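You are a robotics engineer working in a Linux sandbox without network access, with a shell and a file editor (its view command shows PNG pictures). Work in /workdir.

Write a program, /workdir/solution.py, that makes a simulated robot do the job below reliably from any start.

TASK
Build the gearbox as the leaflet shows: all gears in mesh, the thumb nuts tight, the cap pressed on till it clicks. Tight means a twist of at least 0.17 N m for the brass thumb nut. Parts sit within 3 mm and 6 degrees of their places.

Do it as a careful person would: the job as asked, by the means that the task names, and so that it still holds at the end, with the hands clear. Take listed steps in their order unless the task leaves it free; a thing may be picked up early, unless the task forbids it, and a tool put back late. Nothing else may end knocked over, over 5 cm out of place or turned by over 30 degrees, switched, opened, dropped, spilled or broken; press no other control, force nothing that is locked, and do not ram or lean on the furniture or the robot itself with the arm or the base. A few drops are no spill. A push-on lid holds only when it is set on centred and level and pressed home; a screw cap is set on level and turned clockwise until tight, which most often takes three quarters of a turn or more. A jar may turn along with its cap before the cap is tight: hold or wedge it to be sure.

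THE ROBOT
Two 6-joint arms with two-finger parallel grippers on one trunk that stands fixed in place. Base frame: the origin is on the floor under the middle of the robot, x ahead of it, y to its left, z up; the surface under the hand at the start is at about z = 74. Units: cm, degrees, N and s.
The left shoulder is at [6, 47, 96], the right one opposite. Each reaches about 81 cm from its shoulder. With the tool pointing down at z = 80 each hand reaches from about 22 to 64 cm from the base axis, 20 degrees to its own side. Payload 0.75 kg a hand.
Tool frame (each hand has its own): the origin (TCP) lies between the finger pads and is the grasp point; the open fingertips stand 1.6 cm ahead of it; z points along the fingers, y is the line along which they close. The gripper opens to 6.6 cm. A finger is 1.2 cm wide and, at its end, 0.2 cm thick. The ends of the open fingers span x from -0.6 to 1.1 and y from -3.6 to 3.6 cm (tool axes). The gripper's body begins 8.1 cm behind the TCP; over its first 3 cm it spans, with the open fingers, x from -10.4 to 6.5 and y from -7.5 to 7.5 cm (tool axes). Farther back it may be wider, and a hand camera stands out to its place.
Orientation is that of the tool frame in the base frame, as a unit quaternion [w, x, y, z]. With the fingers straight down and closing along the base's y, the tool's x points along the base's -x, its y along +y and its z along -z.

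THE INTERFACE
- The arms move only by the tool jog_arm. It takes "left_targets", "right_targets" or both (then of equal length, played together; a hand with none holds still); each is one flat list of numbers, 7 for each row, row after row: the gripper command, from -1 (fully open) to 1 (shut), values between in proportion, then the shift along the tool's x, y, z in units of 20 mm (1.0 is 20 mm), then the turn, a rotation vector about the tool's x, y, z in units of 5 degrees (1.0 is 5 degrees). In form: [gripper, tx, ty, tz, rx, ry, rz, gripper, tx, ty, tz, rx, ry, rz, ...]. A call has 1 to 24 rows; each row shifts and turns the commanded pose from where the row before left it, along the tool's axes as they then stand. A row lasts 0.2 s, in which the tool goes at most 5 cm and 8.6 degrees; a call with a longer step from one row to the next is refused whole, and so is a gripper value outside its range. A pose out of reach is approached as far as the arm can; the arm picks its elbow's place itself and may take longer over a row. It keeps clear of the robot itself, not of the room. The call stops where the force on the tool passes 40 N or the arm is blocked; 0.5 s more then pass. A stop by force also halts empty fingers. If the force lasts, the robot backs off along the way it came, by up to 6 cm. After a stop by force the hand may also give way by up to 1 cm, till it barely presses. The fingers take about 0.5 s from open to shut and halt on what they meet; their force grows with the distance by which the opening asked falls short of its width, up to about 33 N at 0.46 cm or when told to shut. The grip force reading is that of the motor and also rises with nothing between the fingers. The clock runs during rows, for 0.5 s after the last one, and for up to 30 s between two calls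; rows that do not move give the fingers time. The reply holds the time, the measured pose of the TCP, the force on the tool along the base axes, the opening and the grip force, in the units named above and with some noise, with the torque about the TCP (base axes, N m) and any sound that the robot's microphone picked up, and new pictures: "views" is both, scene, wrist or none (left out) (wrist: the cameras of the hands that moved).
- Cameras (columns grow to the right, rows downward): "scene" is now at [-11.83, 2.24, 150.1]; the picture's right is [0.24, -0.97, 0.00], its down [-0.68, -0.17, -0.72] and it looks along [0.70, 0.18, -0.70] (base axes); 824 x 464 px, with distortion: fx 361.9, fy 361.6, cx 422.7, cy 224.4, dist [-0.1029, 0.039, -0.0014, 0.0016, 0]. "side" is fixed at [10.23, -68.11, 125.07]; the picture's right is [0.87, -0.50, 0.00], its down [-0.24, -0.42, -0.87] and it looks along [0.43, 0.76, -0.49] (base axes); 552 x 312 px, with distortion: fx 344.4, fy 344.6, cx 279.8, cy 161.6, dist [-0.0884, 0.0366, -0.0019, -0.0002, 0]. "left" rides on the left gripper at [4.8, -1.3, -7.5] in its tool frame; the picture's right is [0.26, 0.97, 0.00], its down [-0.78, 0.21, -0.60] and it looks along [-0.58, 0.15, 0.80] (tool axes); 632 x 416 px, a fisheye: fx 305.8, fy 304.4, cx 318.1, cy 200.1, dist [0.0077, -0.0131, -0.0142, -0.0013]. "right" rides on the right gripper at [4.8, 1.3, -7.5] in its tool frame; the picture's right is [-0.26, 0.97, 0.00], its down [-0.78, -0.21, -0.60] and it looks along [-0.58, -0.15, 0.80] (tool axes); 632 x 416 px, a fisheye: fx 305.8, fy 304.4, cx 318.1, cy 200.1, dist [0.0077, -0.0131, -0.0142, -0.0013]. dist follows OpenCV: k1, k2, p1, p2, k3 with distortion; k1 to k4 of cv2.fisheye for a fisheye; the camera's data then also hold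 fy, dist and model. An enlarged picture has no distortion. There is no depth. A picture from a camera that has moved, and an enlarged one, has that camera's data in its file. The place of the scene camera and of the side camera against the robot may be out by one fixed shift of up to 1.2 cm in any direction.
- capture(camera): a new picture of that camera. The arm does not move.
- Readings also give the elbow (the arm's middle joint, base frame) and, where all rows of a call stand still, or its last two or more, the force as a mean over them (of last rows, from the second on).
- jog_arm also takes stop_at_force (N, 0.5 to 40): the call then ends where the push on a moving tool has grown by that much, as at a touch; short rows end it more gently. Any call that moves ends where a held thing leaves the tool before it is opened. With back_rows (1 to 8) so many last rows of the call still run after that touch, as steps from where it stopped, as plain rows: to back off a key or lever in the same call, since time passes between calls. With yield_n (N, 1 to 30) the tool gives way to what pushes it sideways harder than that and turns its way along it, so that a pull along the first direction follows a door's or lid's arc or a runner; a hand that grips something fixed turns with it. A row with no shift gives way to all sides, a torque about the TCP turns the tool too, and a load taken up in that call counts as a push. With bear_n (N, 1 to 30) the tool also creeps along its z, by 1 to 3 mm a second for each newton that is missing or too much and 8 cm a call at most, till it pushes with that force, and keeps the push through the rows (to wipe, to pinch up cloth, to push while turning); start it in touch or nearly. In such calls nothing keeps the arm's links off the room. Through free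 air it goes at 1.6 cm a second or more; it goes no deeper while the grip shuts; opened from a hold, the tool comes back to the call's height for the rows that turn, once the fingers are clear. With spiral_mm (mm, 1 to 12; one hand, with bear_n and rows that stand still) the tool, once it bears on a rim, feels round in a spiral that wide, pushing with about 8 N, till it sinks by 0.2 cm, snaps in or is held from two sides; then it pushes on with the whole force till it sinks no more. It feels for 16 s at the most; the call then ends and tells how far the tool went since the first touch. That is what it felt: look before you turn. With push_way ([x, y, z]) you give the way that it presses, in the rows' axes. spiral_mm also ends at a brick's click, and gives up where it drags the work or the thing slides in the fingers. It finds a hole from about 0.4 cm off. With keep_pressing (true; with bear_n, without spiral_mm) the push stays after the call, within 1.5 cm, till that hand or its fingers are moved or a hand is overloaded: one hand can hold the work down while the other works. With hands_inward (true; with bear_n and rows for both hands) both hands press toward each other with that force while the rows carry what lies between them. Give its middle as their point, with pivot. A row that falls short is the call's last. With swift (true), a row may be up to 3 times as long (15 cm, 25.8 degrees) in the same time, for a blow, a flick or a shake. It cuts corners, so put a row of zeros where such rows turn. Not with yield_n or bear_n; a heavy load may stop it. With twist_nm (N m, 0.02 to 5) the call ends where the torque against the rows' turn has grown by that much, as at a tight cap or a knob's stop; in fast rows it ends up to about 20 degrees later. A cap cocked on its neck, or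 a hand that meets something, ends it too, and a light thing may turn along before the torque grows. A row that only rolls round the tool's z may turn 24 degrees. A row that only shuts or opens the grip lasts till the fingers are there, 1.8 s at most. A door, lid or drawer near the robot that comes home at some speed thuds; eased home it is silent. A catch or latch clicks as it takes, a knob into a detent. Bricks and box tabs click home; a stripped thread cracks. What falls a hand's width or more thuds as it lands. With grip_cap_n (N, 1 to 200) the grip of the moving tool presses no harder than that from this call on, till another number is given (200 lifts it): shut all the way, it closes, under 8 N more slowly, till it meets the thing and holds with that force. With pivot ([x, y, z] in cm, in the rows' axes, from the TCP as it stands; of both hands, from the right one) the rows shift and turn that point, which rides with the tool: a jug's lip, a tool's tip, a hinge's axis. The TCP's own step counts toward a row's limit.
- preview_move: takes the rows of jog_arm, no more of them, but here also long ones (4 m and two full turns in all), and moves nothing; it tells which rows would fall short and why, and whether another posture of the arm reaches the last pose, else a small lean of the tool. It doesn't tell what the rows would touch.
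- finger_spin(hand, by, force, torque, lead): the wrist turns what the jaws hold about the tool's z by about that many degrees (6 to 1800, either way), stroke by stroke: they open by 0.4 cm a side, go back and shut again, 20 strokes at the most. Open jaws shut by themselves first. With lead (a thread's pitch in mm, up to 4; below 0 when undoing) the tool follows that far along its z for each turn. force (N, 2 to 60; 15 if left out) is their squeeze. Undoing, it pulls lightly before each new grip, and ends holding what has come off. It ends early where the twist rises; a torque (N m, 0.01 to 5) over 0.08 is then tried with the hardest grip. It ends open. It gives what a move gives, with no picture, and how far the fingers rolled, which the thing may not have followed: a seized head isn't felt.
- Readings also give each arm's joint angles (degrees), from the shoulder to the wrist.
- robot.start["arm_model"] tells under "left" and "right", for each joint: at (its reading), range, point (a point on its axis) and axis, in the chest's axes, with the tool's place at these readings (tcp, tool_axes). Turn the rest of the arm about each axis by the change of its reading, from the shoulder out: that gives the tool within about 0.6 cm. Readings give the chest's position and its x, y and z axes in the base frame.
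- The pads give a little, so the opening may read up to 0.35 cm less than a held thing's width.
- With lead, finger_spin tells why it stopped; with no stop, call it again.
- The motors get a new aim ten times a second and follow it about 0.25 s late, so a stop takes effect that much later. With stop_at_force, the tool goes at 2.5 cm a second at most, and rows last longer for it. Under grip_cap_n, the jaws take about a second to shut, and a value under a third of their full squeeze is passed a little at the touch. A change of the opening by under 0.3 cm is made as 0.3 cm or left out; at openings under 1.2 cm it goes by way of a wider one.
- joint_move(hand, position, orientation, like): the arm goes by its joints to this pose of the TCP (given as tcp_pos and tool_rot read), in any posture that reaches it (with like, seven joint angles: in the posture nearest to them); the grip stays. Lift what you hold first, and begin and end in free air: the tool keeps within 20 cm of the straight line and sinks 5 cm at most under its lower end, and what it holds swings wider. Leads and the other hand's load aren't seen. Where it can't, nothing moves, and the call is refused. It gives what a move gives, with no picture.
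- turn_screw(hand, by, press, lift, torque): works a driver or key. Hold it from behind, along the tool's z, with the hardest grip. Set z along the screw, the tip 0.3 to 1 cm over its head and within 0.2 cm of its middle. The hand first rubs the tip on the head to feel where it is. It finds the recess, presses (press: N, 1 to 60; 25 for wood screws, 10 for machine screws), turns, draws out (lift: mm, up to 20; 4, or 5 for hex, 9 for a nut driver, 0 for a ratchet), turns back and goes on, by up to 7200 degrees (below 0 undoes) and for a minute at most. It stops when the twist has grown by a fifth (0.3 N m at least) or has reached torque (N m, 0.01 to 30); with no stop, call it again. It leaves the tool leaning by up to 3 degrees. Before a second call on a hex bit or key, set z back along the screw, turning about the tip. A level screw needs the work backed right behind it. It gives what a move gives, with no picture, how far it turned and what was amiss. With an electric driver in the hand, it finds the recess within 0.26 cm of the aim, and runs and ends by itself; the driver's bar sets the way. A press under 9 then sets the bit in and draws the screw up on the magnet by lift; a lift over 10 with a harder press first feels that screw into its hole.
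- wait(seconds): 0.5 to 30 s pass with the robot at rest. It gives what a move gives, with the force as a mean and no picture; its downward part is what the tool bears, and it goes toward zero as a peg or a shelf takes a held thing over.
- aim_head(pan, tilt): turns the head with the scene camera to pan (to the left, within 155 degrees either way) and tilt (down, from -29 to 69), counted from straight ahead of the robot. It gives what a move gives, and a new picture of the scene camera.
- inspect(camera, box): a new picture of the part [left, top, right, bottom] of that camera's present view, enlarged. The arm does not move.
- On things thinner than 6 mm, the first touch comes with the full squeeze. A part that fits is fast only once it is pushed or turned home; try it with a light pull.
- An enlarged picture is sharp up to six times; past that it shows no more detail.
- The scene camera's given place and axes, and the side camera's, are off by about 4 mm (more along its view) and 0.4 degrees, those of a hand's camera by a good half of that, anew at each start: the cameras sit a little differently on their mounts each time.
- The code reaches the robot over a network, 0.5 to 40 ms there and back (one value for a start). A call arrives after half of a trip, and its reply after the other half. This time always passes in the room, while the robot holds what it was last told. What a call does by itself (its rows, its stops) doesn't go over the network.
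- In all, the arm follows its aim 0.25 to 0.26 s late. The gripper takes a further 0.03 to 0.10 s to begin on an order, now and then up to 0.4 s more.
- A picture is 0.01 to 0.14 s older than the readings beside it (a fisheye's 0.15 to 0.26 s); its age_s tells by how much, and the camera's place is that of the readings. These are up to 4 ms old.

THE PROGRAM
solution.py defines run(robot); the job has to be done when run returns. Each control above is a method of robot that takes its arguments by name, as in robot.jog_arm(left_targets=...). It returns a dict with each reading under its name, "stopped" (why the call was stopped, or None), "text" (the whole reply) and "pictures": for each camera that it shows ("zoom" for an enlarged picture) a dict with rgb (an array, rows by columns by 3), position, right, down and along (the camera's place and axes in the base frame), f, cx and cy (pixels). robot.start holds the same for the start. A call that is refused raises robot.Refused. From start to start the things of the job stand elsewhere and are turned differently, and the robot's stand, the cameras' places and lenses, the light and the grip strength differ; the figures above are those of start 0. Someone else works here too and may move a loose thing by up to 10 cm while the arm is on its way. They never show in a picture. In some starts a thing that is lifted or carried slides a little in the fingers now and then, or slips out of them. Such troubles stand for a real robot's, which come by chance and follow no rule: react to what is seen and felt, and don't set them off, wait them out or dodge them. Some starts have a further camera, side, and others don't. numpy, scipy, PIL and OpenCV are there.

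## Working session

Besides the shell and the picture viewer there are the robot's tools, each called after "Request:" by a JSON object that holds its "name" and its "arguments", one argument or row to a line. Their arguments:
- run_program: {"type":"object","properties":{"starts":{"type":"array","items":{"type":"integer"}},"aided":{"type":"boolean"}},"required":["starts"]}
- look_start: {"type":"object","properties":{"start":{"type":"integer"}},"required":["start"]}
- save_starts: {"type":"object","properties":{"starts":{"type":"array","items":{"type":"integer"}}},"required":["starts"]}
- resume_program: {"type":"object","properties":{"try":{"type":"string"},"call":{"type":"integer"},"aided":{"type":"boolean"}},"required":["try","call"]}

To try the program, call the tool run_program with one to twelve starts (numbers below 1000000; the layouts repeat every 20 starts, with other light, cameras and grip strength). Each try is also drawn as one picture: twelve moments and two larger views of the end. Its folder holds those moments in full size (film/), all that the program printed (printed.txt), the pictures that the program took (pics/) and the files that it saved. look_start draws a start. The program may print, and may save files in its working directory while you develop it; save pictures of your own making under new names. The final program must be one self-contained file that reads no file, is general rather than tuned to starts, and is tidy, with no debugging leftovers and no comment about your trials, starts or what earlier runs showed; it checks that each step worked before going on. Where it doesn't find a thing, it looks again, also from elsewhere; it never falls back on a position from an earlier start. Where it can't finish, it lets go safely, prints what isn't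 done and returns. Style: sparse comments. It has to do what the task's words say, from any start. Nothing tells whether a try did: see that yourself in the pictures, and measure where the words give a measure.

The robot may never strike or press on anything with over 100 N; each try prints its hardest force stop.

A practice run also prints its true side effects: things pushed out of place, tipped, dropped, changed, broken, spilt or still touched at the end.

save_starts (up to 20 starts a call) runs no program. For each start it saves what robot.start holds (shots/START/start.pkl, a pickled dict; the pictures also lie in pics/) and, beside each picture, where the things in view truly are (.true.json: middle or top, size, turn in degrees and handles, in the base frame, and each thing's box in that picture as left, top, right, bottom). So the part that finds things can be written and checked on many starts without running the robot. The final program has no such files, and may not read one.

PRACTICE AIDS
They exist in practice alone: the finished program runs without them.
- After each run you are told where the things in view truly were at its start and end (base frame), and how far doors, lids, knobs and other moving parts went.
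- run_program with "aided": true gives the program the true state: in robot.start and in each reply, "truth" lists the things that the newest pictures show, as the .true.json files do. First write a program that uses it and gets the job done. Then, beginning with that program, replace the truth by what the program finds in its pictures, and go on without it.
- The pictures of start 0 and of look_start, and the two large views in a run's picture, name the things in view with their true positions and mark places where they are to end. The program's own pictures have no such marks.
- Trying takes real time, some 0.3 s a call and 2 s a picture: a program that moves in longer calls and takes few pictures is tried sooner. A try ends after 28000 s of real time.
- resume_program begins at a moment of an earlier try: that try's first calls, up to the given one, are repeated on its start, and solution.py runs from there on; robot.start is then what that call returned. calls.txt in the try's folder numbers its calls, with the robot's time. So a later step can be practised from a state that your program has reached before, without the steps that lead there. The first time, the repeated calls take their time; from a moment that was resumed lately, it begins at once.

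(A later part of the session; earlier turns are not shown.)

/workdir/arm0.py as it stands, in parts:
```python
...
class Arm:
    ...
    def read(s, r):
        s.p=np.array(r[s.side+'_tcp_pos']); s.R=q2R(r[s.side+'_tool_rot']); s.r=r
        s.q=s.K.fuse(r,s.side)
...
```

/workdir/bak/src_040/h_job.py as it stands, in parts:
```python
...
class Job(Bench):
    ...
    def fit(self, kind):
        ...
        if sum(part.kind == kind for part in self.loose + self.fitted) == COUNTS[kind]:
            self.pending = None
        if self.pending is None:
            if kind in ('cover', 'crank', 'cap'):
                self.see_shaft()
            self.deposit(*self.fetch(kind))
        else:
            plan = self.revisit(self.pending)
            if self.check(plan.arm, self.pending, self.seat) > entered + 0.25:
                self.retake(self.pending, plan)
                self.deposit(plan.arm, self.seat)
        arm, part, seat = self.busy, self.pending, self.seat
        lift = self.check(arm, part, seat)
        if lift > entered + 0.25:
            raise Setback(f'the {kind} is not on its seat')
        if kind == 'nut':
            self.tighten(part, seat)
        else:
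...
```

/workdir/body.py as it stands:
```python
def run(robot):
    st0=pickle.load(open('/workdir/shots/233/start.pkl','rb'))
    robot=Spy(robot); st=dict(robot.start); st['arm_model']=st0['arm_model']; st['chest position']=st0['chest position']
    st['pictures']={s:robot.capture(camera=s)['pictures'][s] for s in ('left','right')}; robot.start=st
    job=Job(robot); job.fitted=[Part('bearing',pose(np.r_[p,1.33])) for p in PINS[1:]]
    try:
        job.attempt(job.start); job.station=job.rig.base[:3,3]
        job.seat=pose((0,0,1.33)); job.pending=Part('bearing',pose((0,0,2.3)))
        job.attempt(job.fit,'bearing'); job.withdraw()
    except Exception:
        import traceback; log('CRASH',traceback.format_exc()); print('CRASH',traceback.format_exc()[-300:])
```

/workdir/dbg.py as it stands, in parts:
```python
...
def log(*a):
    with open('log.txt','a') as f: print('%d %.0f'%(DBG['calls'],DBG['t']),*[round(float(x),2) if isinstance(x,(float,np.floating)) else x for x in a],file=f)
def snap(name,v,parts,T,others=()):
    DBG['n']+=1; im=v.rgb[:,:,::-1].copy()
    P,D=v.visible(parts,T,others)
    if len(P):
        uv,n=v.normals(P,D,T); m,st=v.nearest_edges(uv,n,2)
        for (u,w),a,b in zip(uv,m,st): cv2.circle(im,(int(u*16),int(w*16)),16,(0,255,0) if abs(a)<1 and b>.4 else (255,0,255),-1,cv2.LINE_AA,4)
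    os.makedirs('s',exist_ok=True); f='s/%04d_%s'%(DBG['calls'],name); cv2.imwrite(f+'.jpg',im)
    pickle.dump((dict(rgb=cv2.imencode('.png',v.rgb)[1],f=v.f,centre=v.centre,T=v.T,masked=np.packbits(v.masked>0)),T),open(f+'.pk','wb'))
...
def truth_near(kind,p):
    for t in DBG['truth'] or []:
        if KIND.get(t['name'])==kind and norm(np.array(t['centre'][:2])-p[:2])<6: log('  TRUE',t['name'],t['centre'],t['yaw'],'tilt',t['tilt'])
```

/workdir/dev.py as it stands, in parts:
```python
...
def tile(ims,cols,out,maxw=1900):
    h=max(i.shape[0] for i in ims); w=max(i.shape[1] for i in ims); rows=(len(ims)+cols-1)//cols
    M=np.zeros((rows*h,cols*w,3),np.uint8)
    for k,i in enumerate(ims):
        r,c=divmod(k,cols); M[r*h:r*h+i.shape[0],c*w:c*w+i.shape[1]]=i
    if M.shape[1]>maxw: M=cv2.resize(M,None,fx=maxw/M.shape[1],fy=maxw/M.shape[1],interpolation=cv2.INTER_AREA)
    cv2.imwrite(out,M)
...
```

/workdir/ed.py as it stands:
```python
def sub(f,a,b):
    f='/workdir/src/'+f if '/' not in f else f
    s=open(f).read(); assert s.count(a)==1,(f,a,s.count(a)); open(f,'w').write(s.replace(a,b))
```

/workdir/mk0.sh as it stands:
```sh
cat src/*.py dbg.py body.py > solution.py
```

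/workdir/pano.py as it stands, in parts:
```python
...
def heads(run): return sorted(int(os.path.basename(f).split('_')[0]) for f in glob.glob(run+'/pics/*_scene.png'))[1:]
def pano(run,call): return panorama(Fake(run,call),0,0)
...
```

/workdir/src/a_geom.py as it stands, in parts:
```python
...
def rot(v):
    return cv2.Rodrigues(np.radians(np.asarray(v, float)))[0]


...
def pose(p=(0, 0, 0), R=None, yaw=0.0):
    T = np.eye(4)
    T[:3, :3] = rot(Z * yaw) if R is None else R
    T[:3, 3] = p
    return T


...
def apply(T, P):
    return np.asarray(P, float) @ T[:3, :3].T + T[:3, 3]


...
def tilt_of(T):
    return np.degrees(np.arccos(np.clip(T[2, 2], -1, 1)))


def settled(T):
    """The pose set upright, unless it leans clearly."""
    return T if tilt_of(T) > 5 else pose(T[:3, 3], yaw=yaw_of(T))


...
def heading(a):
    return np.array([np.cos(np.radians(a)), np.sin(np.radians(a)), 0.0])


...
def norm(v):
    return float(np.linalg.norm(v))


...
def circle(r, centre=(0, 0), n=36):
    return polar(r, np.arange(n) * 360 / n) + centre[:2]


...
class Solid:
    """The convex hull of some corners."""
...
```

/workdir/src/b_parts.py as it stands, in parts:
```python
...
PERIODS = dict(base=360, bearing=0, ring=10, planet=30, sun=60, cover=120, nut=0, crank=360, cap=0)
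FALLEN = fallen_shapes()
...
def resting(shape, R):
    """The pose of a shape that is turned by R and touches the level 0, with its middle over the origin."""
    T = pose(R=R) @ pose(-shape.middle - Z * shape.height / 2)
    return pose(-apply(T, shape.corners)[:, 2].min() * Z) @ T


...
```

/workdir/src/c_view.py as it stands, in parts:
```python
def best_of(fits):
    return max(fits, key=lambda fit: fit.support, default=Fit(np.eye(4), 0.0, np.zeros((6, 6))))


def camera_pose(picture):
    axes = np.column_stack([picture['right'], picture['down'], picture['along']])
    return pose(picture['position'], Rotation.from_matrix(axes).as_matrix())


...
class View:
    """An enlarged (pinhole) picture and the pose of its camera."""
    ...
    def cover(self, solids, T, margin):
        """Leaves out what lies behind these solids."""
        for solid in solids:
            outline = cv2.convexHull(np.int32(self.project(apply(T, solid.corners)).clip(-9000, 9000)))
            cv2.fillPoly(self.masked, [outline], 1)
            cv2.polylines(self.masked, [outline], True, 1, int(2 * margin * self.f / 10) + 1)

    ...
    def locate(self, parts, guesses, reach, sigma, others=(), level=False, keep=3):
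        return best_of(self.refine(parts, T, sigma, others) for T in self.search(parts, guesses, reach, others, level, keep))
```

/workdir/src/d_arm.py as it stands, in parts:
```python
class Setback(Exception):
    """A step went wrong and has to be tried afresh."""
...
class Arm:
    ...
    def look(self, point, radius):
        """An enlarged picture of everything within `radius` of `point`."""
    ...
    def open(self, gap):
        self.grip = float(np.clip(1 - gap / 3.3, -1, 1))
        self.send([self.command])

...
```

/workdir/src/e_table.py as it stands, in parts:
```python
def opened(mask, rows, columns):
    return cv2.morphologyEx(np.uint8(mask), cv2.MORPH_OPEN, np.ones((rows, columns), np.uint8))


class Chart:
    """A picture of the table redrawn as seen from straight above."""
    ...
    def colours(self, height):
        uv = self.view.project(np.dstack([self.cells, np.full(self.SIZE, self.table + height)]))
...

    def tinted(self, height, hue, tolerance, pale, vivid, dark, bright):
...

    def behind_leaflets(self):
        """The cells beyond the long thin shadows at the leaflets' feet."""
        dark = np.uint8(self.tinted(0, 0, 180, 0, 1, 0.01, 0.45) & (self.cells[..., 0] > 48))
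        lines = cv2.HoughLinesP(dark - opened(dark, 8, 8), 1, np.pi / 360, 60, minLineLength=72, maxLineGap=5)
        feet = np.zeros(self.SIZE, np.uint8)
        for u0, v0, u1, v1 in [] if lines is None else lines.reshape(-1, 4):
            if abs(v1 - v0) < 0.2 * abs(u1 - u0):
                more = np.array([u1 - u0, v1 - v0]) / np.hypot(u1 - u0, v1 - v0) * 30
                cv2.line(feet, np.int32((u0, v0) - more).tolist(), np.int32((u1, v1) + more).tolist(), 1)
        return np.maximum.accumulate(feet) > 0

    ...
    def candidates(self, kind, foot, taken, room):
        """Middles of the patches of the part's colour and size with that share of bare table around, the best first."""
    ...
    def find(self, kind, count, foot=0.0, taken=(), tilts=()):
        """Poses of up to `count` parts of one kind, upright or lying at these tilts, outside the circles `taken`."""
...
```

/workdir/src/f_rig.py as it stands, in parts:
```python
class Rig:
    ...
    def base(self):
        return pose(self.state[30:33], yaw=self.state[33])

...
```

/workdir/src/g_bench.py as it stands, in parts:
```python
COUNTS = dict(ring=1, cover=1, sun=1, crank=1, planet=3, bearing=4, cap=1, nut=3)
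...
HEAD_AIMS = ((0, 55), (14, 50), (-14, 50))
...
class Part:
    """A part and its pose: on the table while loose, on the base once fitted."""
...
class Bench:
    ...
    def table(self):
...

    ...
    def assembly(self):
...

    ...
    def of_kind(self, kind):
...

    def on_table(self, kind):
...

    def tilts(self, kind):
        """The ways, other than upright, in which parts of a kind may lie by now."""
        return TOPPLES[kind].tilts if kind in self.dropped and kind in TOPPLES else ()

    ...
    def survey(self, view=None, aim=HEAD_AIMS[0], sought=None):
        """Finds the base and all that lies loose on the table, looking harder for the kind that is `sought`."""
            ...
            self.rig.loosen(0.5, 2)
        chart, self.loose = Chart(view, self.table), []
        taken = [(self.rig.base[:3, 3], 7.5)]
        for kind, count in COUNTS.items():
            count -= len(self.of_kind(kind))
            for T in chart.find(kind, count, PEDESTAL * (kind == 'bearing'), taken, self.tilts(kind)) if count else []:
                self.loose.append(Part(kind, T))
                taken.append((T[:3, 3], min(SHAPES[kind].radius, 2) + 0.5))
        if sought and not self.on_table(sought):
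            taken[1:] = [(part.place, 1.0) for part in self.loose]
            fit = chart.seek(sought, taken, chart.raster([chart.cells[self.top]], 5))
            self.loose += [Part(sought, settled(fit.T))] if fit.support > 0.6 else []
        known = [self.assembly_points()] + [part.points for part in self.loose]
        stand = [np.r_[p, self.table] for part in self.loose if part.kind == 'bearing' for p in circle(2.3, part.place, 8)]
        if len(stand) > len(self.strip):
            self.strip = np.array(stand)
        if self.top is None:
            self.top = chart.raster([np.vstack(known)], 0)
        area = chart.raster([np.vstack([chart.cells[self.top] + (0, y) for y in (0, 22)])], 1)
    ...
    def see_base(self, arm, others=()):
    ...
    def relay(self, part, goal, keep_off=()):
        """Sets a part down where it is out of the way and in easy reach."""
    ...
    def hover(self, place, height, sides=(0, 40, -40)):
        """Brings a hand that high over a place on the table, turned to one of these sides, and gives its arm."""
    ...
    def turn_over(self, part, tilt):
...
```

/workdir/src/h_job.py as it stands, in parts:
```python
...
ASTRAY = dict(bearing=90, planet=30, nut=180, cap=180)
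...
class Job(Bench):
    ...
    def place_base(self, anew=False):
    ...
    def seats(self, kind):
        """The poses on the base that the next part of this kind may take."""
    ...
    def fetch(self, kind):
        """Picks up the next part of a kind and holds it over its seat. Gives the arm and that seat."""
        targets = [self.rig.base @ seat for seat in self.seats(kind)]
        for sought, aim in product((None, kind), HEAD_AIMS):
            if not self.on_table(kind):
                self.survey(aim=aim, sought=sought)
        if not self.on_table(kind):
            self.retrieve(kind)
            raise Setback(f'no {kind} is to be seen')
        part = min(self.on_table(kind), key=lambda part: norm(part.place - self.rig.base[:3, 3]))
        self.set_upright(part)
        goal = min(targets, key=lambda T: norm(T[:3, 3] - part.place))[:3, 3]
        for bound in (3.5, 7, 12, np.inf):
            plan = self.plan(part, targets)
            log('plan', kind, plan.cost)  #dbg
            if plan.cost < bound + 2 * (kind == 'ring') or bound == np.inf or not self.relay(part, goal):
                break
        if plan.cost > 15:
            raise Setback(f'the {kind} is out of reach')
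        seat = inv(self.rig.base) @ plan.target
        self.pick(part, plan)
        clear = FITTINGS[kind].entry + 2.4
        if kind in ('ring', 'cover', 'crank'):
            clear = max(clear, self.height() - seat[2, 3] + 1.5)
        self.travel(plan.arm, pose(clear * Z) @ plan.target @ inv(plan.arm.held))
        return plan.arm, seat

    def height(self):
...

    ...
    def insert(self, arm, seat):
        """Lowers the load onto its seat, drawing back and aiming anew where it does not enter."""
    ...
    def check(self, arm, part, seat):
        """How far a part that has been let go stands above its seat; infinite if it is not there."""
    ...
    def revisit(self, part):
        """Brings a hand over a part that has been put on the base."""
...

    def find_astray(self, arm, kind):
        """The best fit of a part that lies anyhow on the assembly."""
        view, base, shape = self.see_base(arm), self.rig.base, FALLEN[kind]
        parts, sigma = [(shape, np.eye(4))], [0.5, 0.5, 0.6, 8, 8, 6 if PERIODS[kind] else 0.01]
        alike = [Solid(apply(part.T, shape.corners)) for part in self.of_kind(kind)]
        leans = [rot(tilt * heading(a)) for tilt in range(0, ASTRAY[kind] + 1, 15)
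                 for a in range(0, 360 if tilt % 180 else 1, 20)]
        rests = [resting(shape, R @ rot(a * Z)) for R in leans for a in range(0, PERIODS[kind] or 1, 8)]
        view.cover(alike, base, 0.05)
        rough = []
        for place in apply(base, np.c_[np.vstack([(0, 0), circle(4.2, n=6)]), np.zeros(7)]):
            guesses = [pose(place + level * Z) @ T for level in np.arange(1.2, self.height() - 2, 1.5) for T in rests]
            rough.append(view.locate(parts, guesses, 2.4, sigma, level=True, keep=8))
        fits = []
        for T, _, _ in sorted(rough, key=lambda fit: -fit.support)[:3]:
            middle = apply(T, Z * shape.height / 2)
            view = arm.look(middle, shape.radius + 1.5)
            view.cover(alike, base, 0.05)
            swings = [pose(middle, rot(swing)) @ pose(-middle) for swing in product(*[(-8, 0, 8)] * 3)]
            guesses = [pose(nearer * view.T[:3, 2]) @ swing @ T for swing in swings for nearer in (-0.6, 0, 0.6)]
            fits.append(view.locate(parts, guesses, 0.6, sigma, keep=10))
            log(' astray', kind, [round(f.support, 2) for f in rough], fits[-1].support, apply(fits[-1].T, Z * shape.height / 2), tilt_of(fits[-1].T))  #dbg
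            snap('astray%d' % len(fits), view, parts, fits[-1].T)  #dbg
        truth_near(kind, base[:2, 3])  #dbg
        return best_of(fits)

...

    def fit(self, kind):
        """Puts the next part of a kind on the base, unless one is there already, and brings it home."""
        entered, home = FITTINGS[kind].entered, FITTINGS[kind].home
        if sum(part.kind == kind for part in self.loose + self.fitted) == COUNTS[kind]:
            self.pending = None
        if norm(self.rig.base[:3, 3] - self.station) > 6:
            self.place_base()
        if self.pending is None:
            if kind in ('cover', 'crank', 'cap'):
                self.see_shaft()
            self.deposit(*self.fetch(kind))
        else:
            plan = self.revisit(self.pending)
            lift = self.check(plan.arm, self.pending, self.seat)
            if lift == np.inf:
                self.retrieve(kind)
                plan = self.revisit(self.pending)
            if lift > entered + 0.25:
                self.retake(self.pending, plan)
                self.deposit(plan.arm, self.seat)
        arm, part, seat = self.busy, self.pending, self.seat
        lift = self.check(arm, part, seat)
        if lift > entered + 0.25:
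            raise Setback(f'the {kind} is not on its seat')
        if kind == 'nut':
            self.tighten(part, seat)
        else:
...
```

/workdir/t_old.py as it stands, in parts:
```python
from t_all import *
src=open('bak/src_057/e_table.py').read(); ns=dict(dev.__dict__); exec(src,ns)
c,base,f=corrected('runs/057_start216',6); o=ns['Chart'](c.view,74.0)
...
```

View /workdir/v/a1.png

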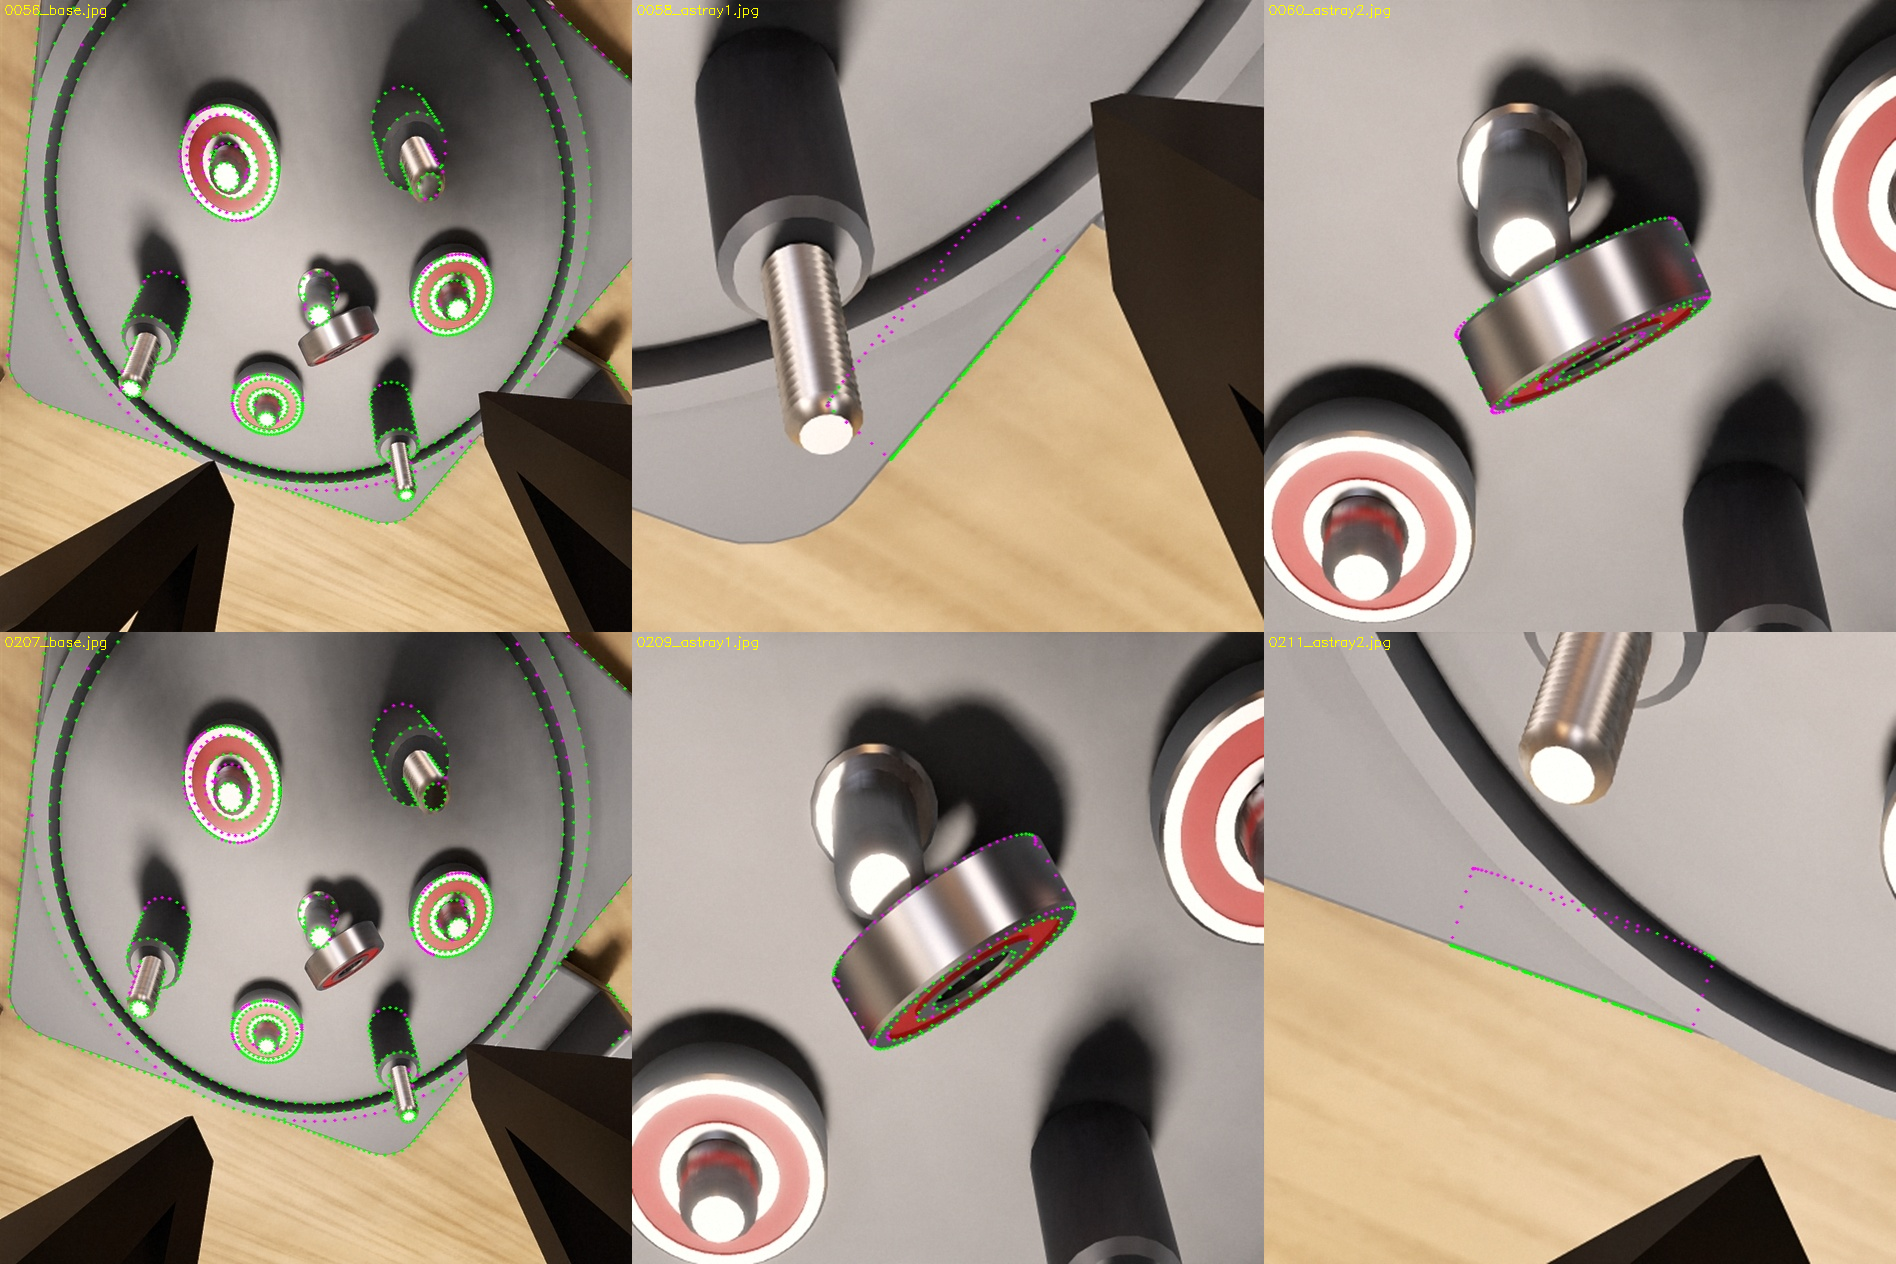

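```bash
cd /workdir; cat pano.py; cat t_pano.py | head -30; ls runs/067_start233/pics | head -60 | tr '\n' ' '
```

```text
from dev import *
class Fake:
    def __init__(s,run,call): s.run,s.call=run,call
    def pic(s,name):
        f=f'{s.run}/pics/{s.call:03d}_{name}.png'; p=json.load(open(f[:-4]+'.json')); p['rgb']=cv2.imread(f)[:,:,::-1].copy(); s.call+=1; return {'pictures':{name:p}}
    def aim_head(s,**k): return s.pic('scene')
    def inspect(s,**k): return s.pic('zoom')
def heads(run): return sorted(int(os.path.basename(f).split('_')[0]) for f in glob.glob(run+'/pics/*_scene.png'))[1:]
def pano(run,call): return panorama(Fake(run,call),0,0)
if __name__=='__main__':
    run=sys.argv[1]; print(heads(run))
    for k,c in enumerate(sys.argv[2:]):
        v=pano(run,heads(run)[int(c)]); cv2.imwrite(f'/tmp/p{k}.png',v.rgb[:,:,::-1])
from dev import *
import dev
def log(*a): print(*[round(float(x),2) if isinstance(x,(float,np.floating)) else x for x in a])
dev.log=log
for f in sys.argv[1:]:
    v,(table,truth)=loadpk(f); chart=Chart(v,table); k0=f.split('_')[-1][:-3]
    print('=====',f)
    base=[true_pose(t)[1] for t in truth if t['name']=='gearbox base'][0]
    taken=[(base[:3,3],7.5)]
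    for kind,count in COUNTS.items():
        tilts=TOPPLES[kind].tilts if kind in TOPPLES and kind in(k0,'sun' if 'start105' in f and 'pano_2' in f else '') else ()
        t0=time.time(); Ts=chart.find(kind,count,1.2*(kind=='bearing'),taken,tilts)
        for T in Ts: taken.append((T[:3,3],min(SHAPES[kind].radius,2)+.5))
        if tilts or len(Ts)!=count:
            print(kind,[(Part(kind,T).middle.round(1).tolist(),round(tilt_of(T))) for T in Ts],round(time.time()-t0,1)); print('   true',[(t['centre'],t['tilt']) for t in truth if KIND.get(t['name'])==kind])
1000_zoom.json 1000_zoom.png 1001_scene.json 1001_scene.png 1002_zoom.json 1002_zoom.png 1003_zoom.json 1003_zoom.png 1004_zoom.json 1004_zoom.png 1005_zoom.json 1005_zoom.png 1006_zoom.json 1006_zoom.png 1007_zoom.json 1007_zoom.png 1008_scene.json 1008_scene.png 1009_zoom.json 1009_zoom.png 1010_zoom.json 1010_zoom.png 1011_zoom.json 1011_zoom.png 1012_zoom.json 1012_zoom.png 1013_zoom.json 1013_zoom.png 1014_zoom.json 1014_zoom.png 1015_scene.json 1015_scene.png 1016_zoom.json 1016_zoom.png 1017_zoom.json 1017_zoom.png 1018_zoom.json 1018_zoom.png 1019_zoom.json 1019_zoom.png 1020_zoom.json 1020_zoom.png 1021_zoom.json 1021_zoom.png 1022_scene.json 1022_scene.png 1023_zoom.json 1023_zoom.png 1024_zoom.json 1024_zoom.png 1025_zoom.json 1025_zoom.png 1026_zoom.json 1026_zoom.png 1027_zoom.json 1027_zoom.png 1028_zoom.json 1028_zoom.png 1029_scene.json 1029_scene.png 
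```

```bash
cd /workdir; cat > /tmp/t.py <<'EOF'
import sys; sys.path.insert(0,'/workdir')
from pano import *
import dev
dev.log=print
run='runs/067_start233'; H=heads(run); print(H[:8])
v=pano(run,H[2]); 
ch=Chart(v,74.0)
ch.q=[]; print([T[:3,3] for T in ch.find('bearing',1,1.2,[(np.array([40,-1,74.]),7.5)])],ch.q, ch.candidates('bearing',1.2,[(np.array([40,-1,74.]),7.5)],0.08)[:7])
im=ch.colours(0)[:,:,::-1].copy(); a=im.copy(); a[ch.leaflet]=(a[ch.leaflet]*.5+np.array([128,0,0])).astype(np.uint8); a[ch.bare]=(a[ch.bare]*.6+np.array([0,100,0])).astype(np.uint8)
out=np.vstack([cv2.resize(x[::-1,::-1],None,fx=3,fy=3) for x in (im,a)]); cv2.imwrite('v/c1.png',out)
EOF
python3 /tmp/t.py
```

```text
[534, 572, 581, 590, 597, 604, 611, 618]
[] [np.float64(0.45579444642763206), np.float64(0.45056350243032084), np.float64(0.4256321588645381), np.float64(0.42452302423706134), np.float64(0.37366279415456444), np.float64(0.3509329102298479)] [(array([33. , 13.5, 75.2]), np.float32(0.41901416)), (array([32.25, 16.  , 75.2 ]), np.float32(0.31844562)), (array([37. , 54. , 75.2]), np.float32(0.26194963)), (array([31.75, 22.75, 75.2 ]), np.float32(0.066240415)), (array([30.75, 30.5 , 75.2 ]), np.float32(0.060433753)), (array([53. , 36. , 75.2]), np.float32(0.025815329))]
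```

View /workdir/v/c1.png

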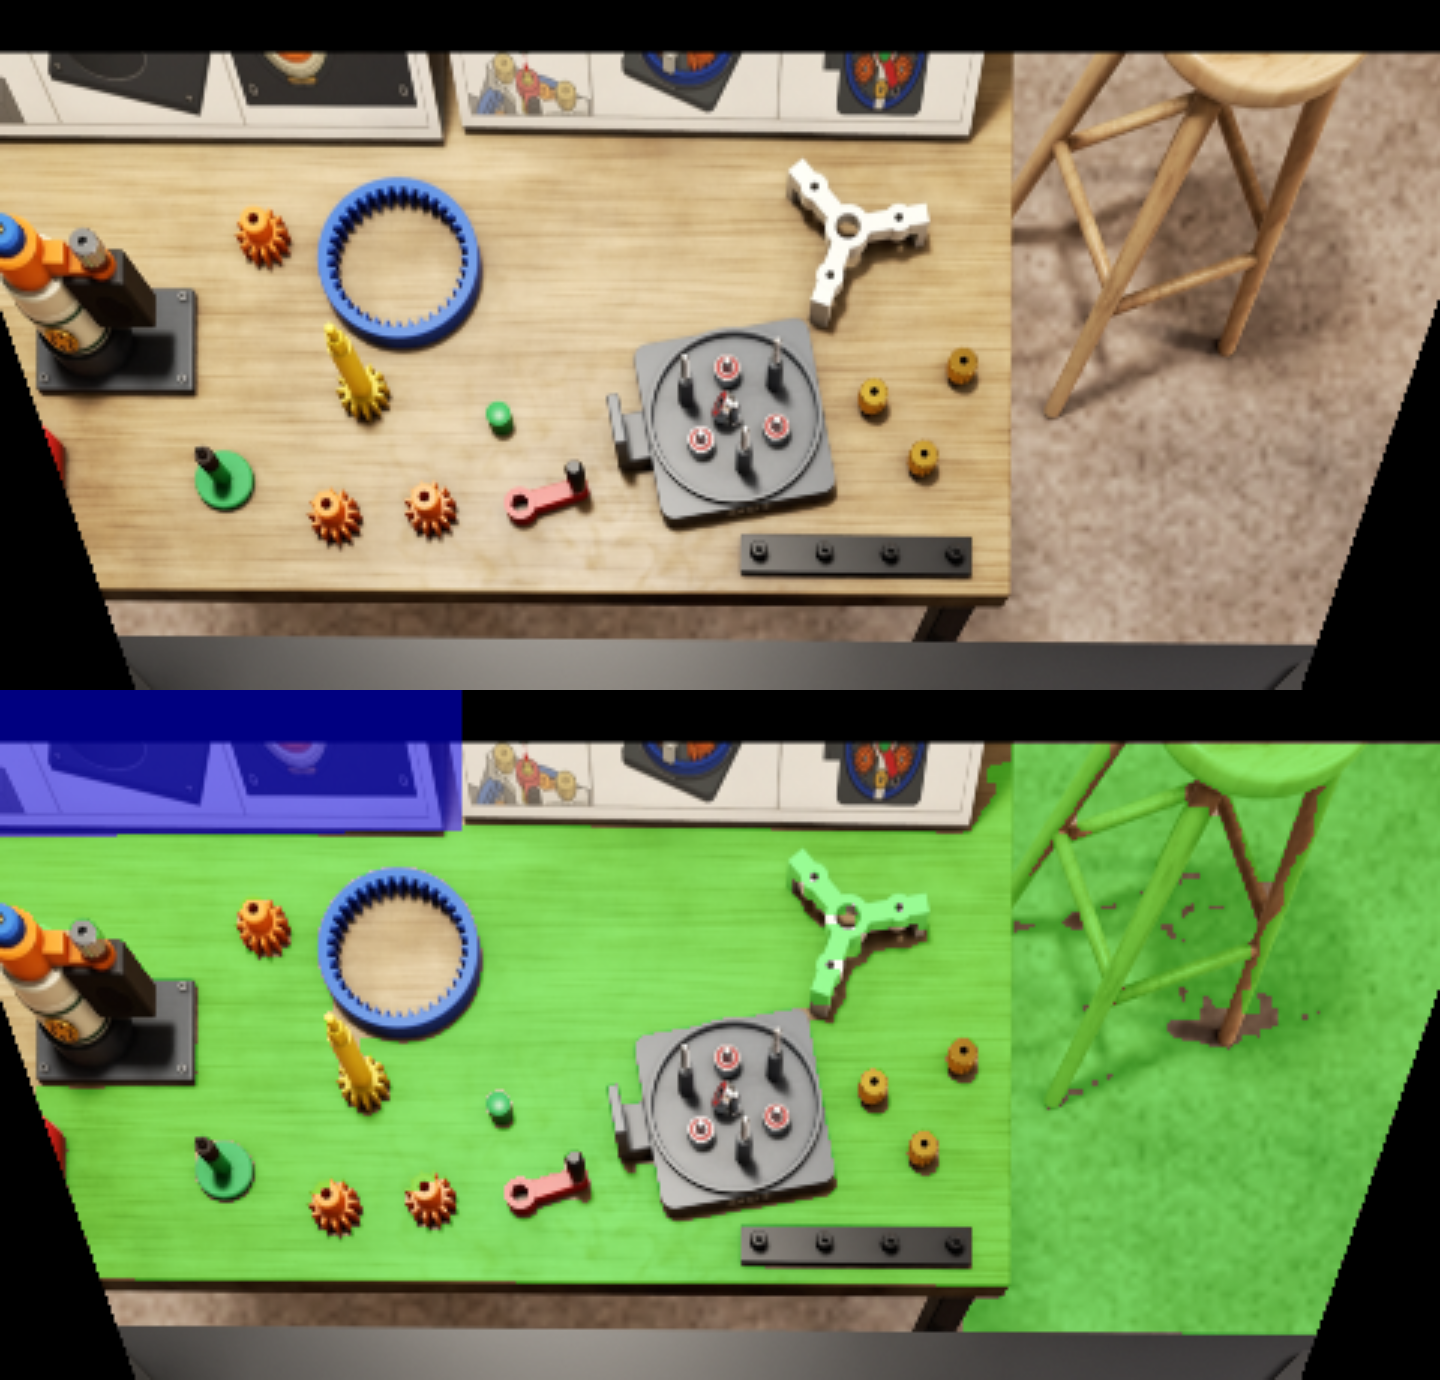

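```bash
cd /workdir; ls data/100; cat t_det.py | head -20; ls runs/*/s/*pano* 2>/dev/null | wc -l; python3 - <<'EOF'
import pickle
d=pickle.load(open('/workdir/data/100/scene.pkl','rb')); print(type(d), d.keys() if isinstance(d,dict) else [type(x) for x in d])
EOF
```

```text
left0.pkl
left1.pkl
left2.pkl
left3.pkl
right0.pkl
right1.pkl
right2.pkl
right3.pkl
scene.pkl
from pano import *
import pano as pn
def chart_of(run,k):
    v=pn.pano(run,heads(run)[k]); return Chart(v,74.0)
ims=[]
for run,k,kind in (('runs/057_start216',6,'ring'),('runs/057_start222',5,'crank'),('runs/057_start221',5,'planet')):
    c=chart_of(run,k); print(run,c.wood)
    shape=SHAPES[kind]
    mask=c.tinted(min(shape.height,1.2),*c.TINTS[kind])
    print([(p.round(1).tolist(),round(float(s),2)) for p,s in c.candidates(kind,0,[])][:8])
    print([T[:3,3].round(1).tolist() for T in c.find(kind,COUNTS[kind])])
    im=c.colours(0).copy(); im2=np.dstack([c.bare*255,mask*255,c.leaflet*255]).astype(np.uint8)
    ims+=[cv2.resize(i[::-1,::-1,::-1],None,fx=2,fy=2) for i in (im,im2)]
tile(ims,2,'/tmp/m1.png')
0
<class 'tuple'> [<class 'dict'>, <class 'dict'>]
```

```bash
cd /workdir; cat > t_leaf.py <<'EOF'
from pano import *
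import dev
dev.log=lambda *a:0
def charts():
    for k in range(100,120):
        d,e=pickle.load(open(f'data/{k}/scene.pkl','rb'))
        if k==100: print(d.keys(),e.keys())
        yield k,Chart(View(d['rgb'],d['f'],d['centre'] if 'centre' in d else (d['cx'],d['cy']),d['T'] if 'T' in d else camera_pose(d)),74.0)
    run='runs/067_start233'
    for h in heads(run)[1:5]: yield h,Chart(pano(run,h),74.0)
if __name__=='__main__':
    ims=[]
    for k,c in charts():
        im=c.colours(0)[:,:,::-1].copy(); im[c.leaflet]=(im[c.leaflet]*.6+np.array([100,0,0])).astype(np.uint8)
        im=im[140:215][::-1,::-1].copy(); cv2.putText(im,str(k),(2,70),0,.5,(0,0,255),1); ims.append(cv2.resize(im,None,fx=1.3,fy=1.3))
    tile(ims,3,'v/c2.png')
EOF
python3 t_leaf.py
```

```text
dict_keys(['rgb', 'f', 'cx', 'cy', 'position', 'right', 'down', 'along']) dict_keys(['truth', 'start'])
```

View /workdir/v/c2.png

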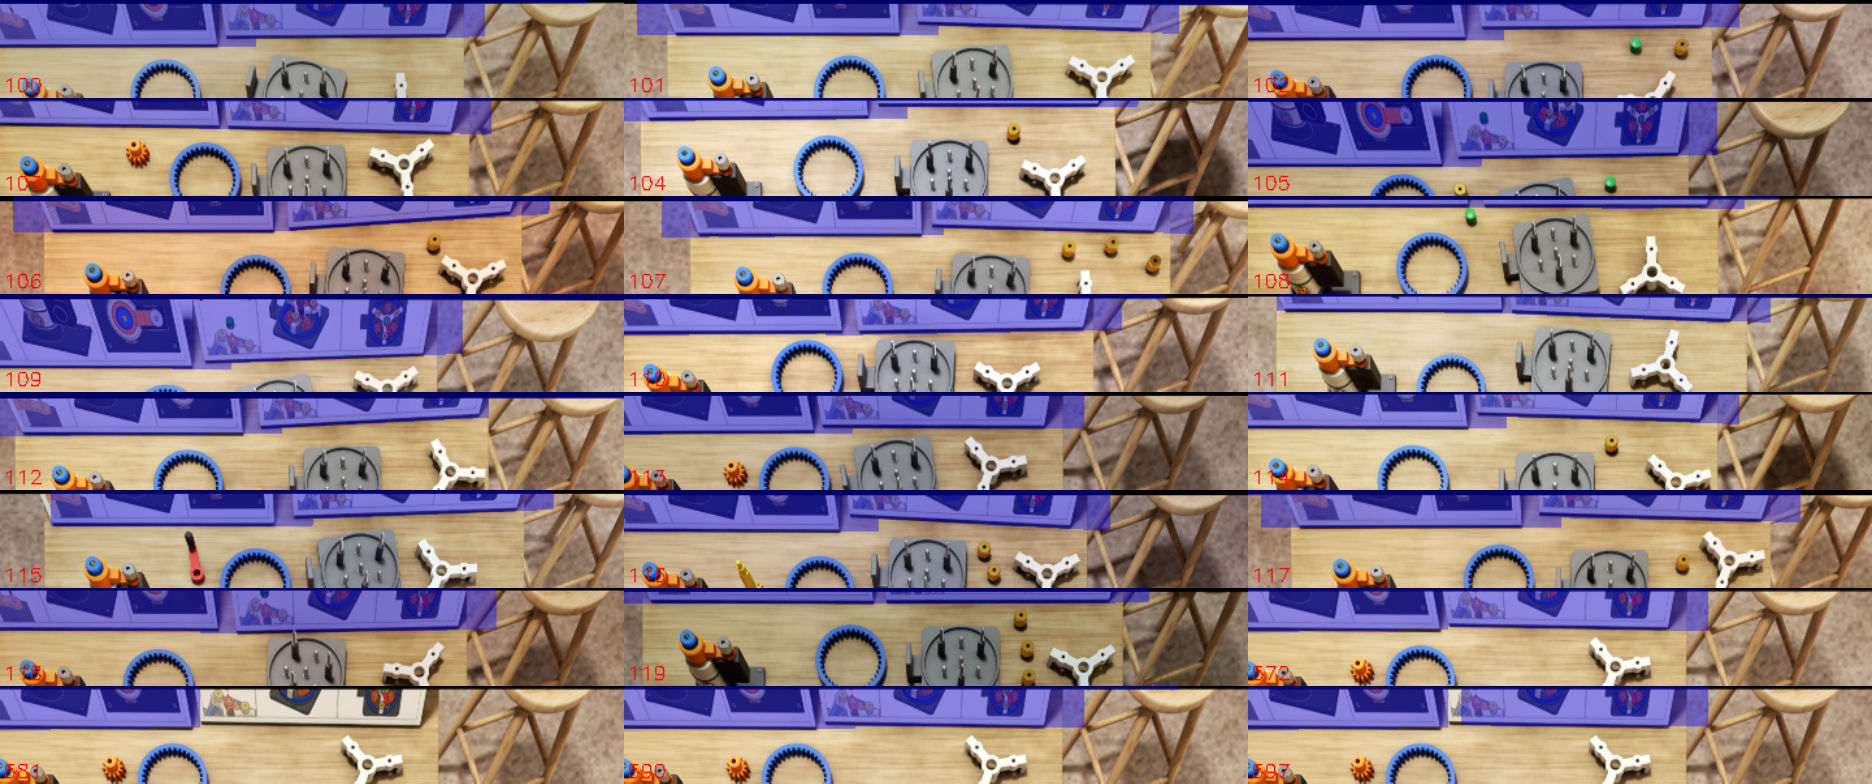

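```bash
cd /workdir; cat > /tmp/e3.py <<'EOF'
import sys,re; sys.path.insert(0,'/workdir')
from ed import sub
sub('e_table.py','0, 1, 0.01, 0.45) &','0, 1, 0.01, 0.55) &')
s=open('/workdir/src/h_job.py').read()
a=s.index('    def find_astray'); b=s.index('    def fit(self, kind)')
s=s[:a]+'''    def suspects(self, arm, kind):
        """Poses in which a part seems to lie somewhere on the assembly."""
        view, shape, fits = self.see_base(arm), FALLEN[kind], []
        view.cover([Solid(apply(part.T, shape.corners)) for part in self.of_kind(kind)], self.rig.base, 0.05)
        leans = [rot(tilt * heading(a)) for tilt in range(0, ASTRAY[kind] + 1, 15)
                 for a in range(0, 360 if tilt % 180 else 1, 20)]
        rests = [resting(shape, R @ rot(a * Z)) for R in leans for a in range(0, PERIODS[kind] or 1, 8)]
        for place in apply(self.rig.base, np.c_[np.vstack([(0, 0), circle(4.2, n=6)]), np.zeros(7)]):
            guesses = [pose(place + level * Z) @ T for level in np.arange(1.2, self.height() - 2, 1.5) for T in rests]
            fits.append(view.locate([(shape, np.eye(4))], guesses, 2.4, [0.5, 0.5, 0.6, 8, 8, 6], level=True, keep=8))
        log(' suspects', [(round(f.support, 2), f.T[:3, 3].round(1).tolist(), round(tilt_of(f.T))) for f in fits])  #dbg
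        return [fit.T for fit in sorted(fits, key=lambda fit: -fit.support)[:4]]

    def confirm(self, arm, kind, T):
        """Fits a suspect to a close picture."""
        shape = FALLEN[kind]
        middle = apply(T, Z * shape.height / 2)
        view = arm.look(middle, shape.radius + 1.5)
        view.cover([Solid(apply(part.T, shape.corners)) for part in self.of_kind(kind)], self.rig.base, 0.05)
        swings = [pose(middle, rot(swing)) @ pose(-middle) for swing in product(*[(-7, 0, 7)] * 3)]
        guesses = [pose(farther * view.T[:3, 2]) @ swing @ T for swing in swings for farther in (-0.5, 0, 0.5)]
        fit = view.locate([(shape, np.eye(4))], guesses, 0.6, [0.4, 0.4, 0.4, 5, 5, 5], keep=10)
        log(' astray', kind, fit.support, apply(fit.T, Z * shape.height / 2), tilt_of(fit.T))  #dbg
        snap('astray', view, [(shape, np.eye(4))], fit.T)  #dbg
        return fit

    def find_astray(self, kind):
        """A part that is seen from two sides to lie on the assembly off its seat, or None."""
        fits = []
        for side in (-50, 50, 0, -50) if kind in ASTRAY else ():
            arm = self.hover(self.rig.base[:3, 3], self.height() + 3, (side, side / 2))
            suspects = self.suspects(arm, kind)
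            fit = best_of(self.confirm(arm, kind, fit.T) for fit in fits if fit.support > 0.4)
            truth_near(kind, self.rig.base[:2, 3])  #dbg
            if fit.support > 0.45:
                seated = any(norm((self.rig.base @ seat - fit.T)[:2, 3]) < 0.5 for seat in self.seats(kind))
                return None if seated and tilt_of(fit.T) < 20 else Part(kind, settled(fit.T))
            fits = [self.confirm(arm, kind, T) for T in suspects]

    def retrieve(self, kind):
        """Puts a part that lies astray on the assembly back on the table, so that the step can begin anew."""
        part = self.find_astray(kind)
        if part:
            self.dropped.add(kind)
            self.loose.append(part)
            if tilt_of(part.T) < 12 or kind == 'planet':
                self.relay(part, self.rig.base[:3, 3])
            else:
                self.turn_over(part, tilt_of(part.T))
            raise Setback(f'the {kind} lay astray on the gearbox')

'''+s[b:]
open('/workdir/src/h_job.py','w').write(s)
EOF
python3 /tmp/e3.py; python3 t_leaf.py
```

```text
dict_keys(['rgb', 'f', 'cx', 'cy', 'position', 'right', 'down', 'along']) dict_keys(['truth', 'start'])
```

View /workdir/v/c2.png

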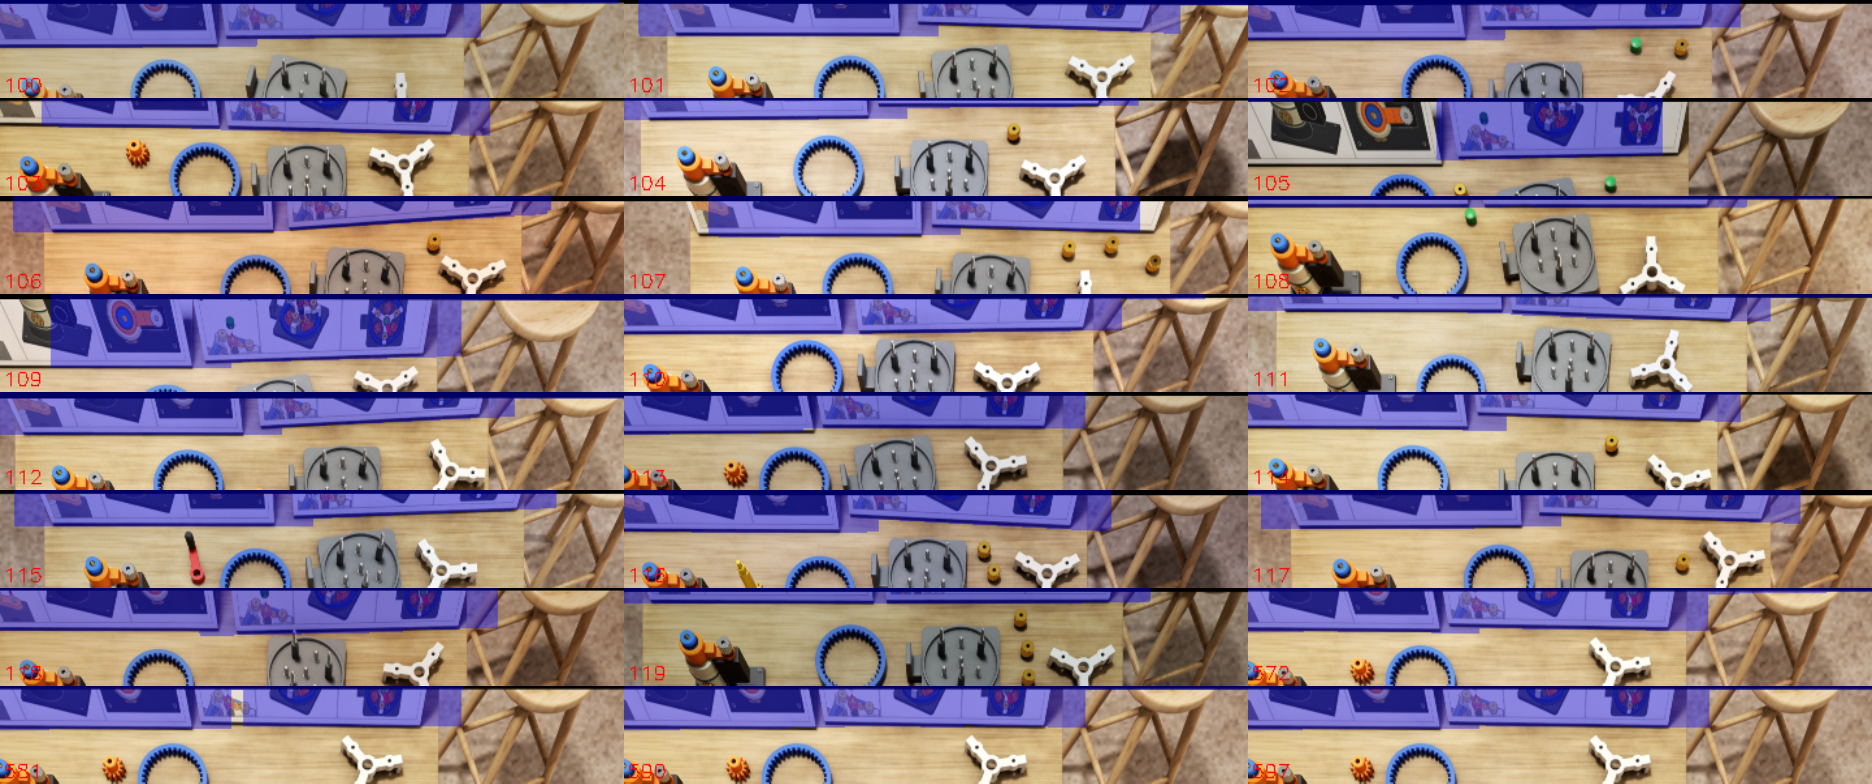

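```bash
cd /workdir; cat > /tmp/e4.py <<'EOF'
import sys,re; sys.path.insert(0,'/workdir')
from ed import sub
sub('e_table.py','''        dark = np.uint8(self.tinted(0, 0, 180, 0, 1, 0.01, 0.55) & (self.cells[..., 0] > 48))
        lines = cv2.HoughLinesP(dark - opened(dark, 8, 8), 1, np.pi / 360, 60, minLineLength=72, maxLineGap=5)
        feet = np.zeros(self.SIZE, np.uint8)
        for u0, v0, u1, v1 in [] if lines is None else lines.reshape(-1, 4):
''','''        feet, lines = np.zeros(self.SIZE, np.uint8), []
        for shade in (0.45, 0.55):
            dark = np.uint8(self.tinted(0, 0, 180, 0, 1, 0.01, shade) & (self.cells[..., 0] > 48))
            found = cv2.HoughLinesP(dark - opened(dark, 8, 8), 1, np.pi / 360, 60, minLineLength=72, maxLineGap=5)
            lines += [] if found is None else list(found.reshape(-1, 4))
        for u0, v0, u1, v1 in lines:
''')
sub('g_bench.py','''    def tilts(self, kind):
''','''    def missing(self, kind):
        return len(self.of_kind(kind) + self.on_table(kind)) < COUNTS[kind]

    def tilts(self, kind):
''')
sub('g_bench.py','''        if sought and not self.on_table(sought):
            taken[1:] = [(part.place, 1.0) for part in self.loose]
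''','''        if sought and self.missing(sought):
            taken[1:] = [(part.place, 3.0 if part.kind == sought else 1.0) for part in self.loose]
''')
sub('h_job.py','''        for sought, aim in product((None, kind), HEAD_AIMS):
            if not self.on_table(kind):
                self.survey(aim=aim, sought=sought)
        if not self.on_table(kind):
            self.retrieve(kind)
            raise''','''        if not self.on_table(kind):
            self.look_for(kind)
        if not self.on_table(kind):
            raise''')
s=open('/workdir/src/h_job.py').read()
a=s.index('    def retrieve'); b=s.index('    def fit(self, kind)')
s=s[:a]+'''    def look_for(self, kind):
        """Seeks a missing part on the table, then on the assembly, from where it is put back on the table."""
        for sought, aim in product((None, kind), HEAD_AIMS):
            if self.missing(kind):
                self.survey(aim=aim, sought=sought)
        part = self.missing(kind) and self.find_astray(kind)
        if part:
            print(f'a {kind} lies astray on the gearbox')
            self.dropped.add(kind)
            self.loose.append(part)
            if tilt_of(part.T) < 12 or kind == 'planet':
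                self.relay(part, self.rig.base[:3, 3])
            else:
                self.turn_over(part, tilt_of(part.T))
            self.survey()

'''+s[b:]
open('/workdir/src/h_job.py','w').write(s)
sub('h_job.py','''        if sum(part.kind == kind for part in self.loose + self.fitted) == COUNTS[kind]:
            self.pending = None
        if norm(self.rig.base[:3, 3] - self.station) > 6:
            self.place_base()
''','''        if norm(self.rig.base[:3, 3] - self.station) > 6:
            self.place_base()
        if self.pending and self.missing(kind):
            if self.check(self.revisit(self.pending).arm, self.pending, self.seat) == np.inf:
                self.look_for(kind)
        if not self.missing(kind):
            self.pending = None
''')
sub('h_job.py','''            lift = self.check(plan.arm, self.pending, self.seat)
            if lift == np.inf:
                self.retrieve(kind)
                plan = self.revisit(self.pending)
            if lift > entered + 0.25:
''','''            if self.check(plan.arm, self.pending, self.seat) > entered + 0.25:
''')
EOF
python3 /tmp/e4.py; sed -i 's/job.attempt(job.fit,.bearing.); job.withdraw()/job.fit("bearing"); job.withdraw()/' body.py; sh mk0.sh; python3 -m py_compile solution.py
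```

```text
(no output)
```

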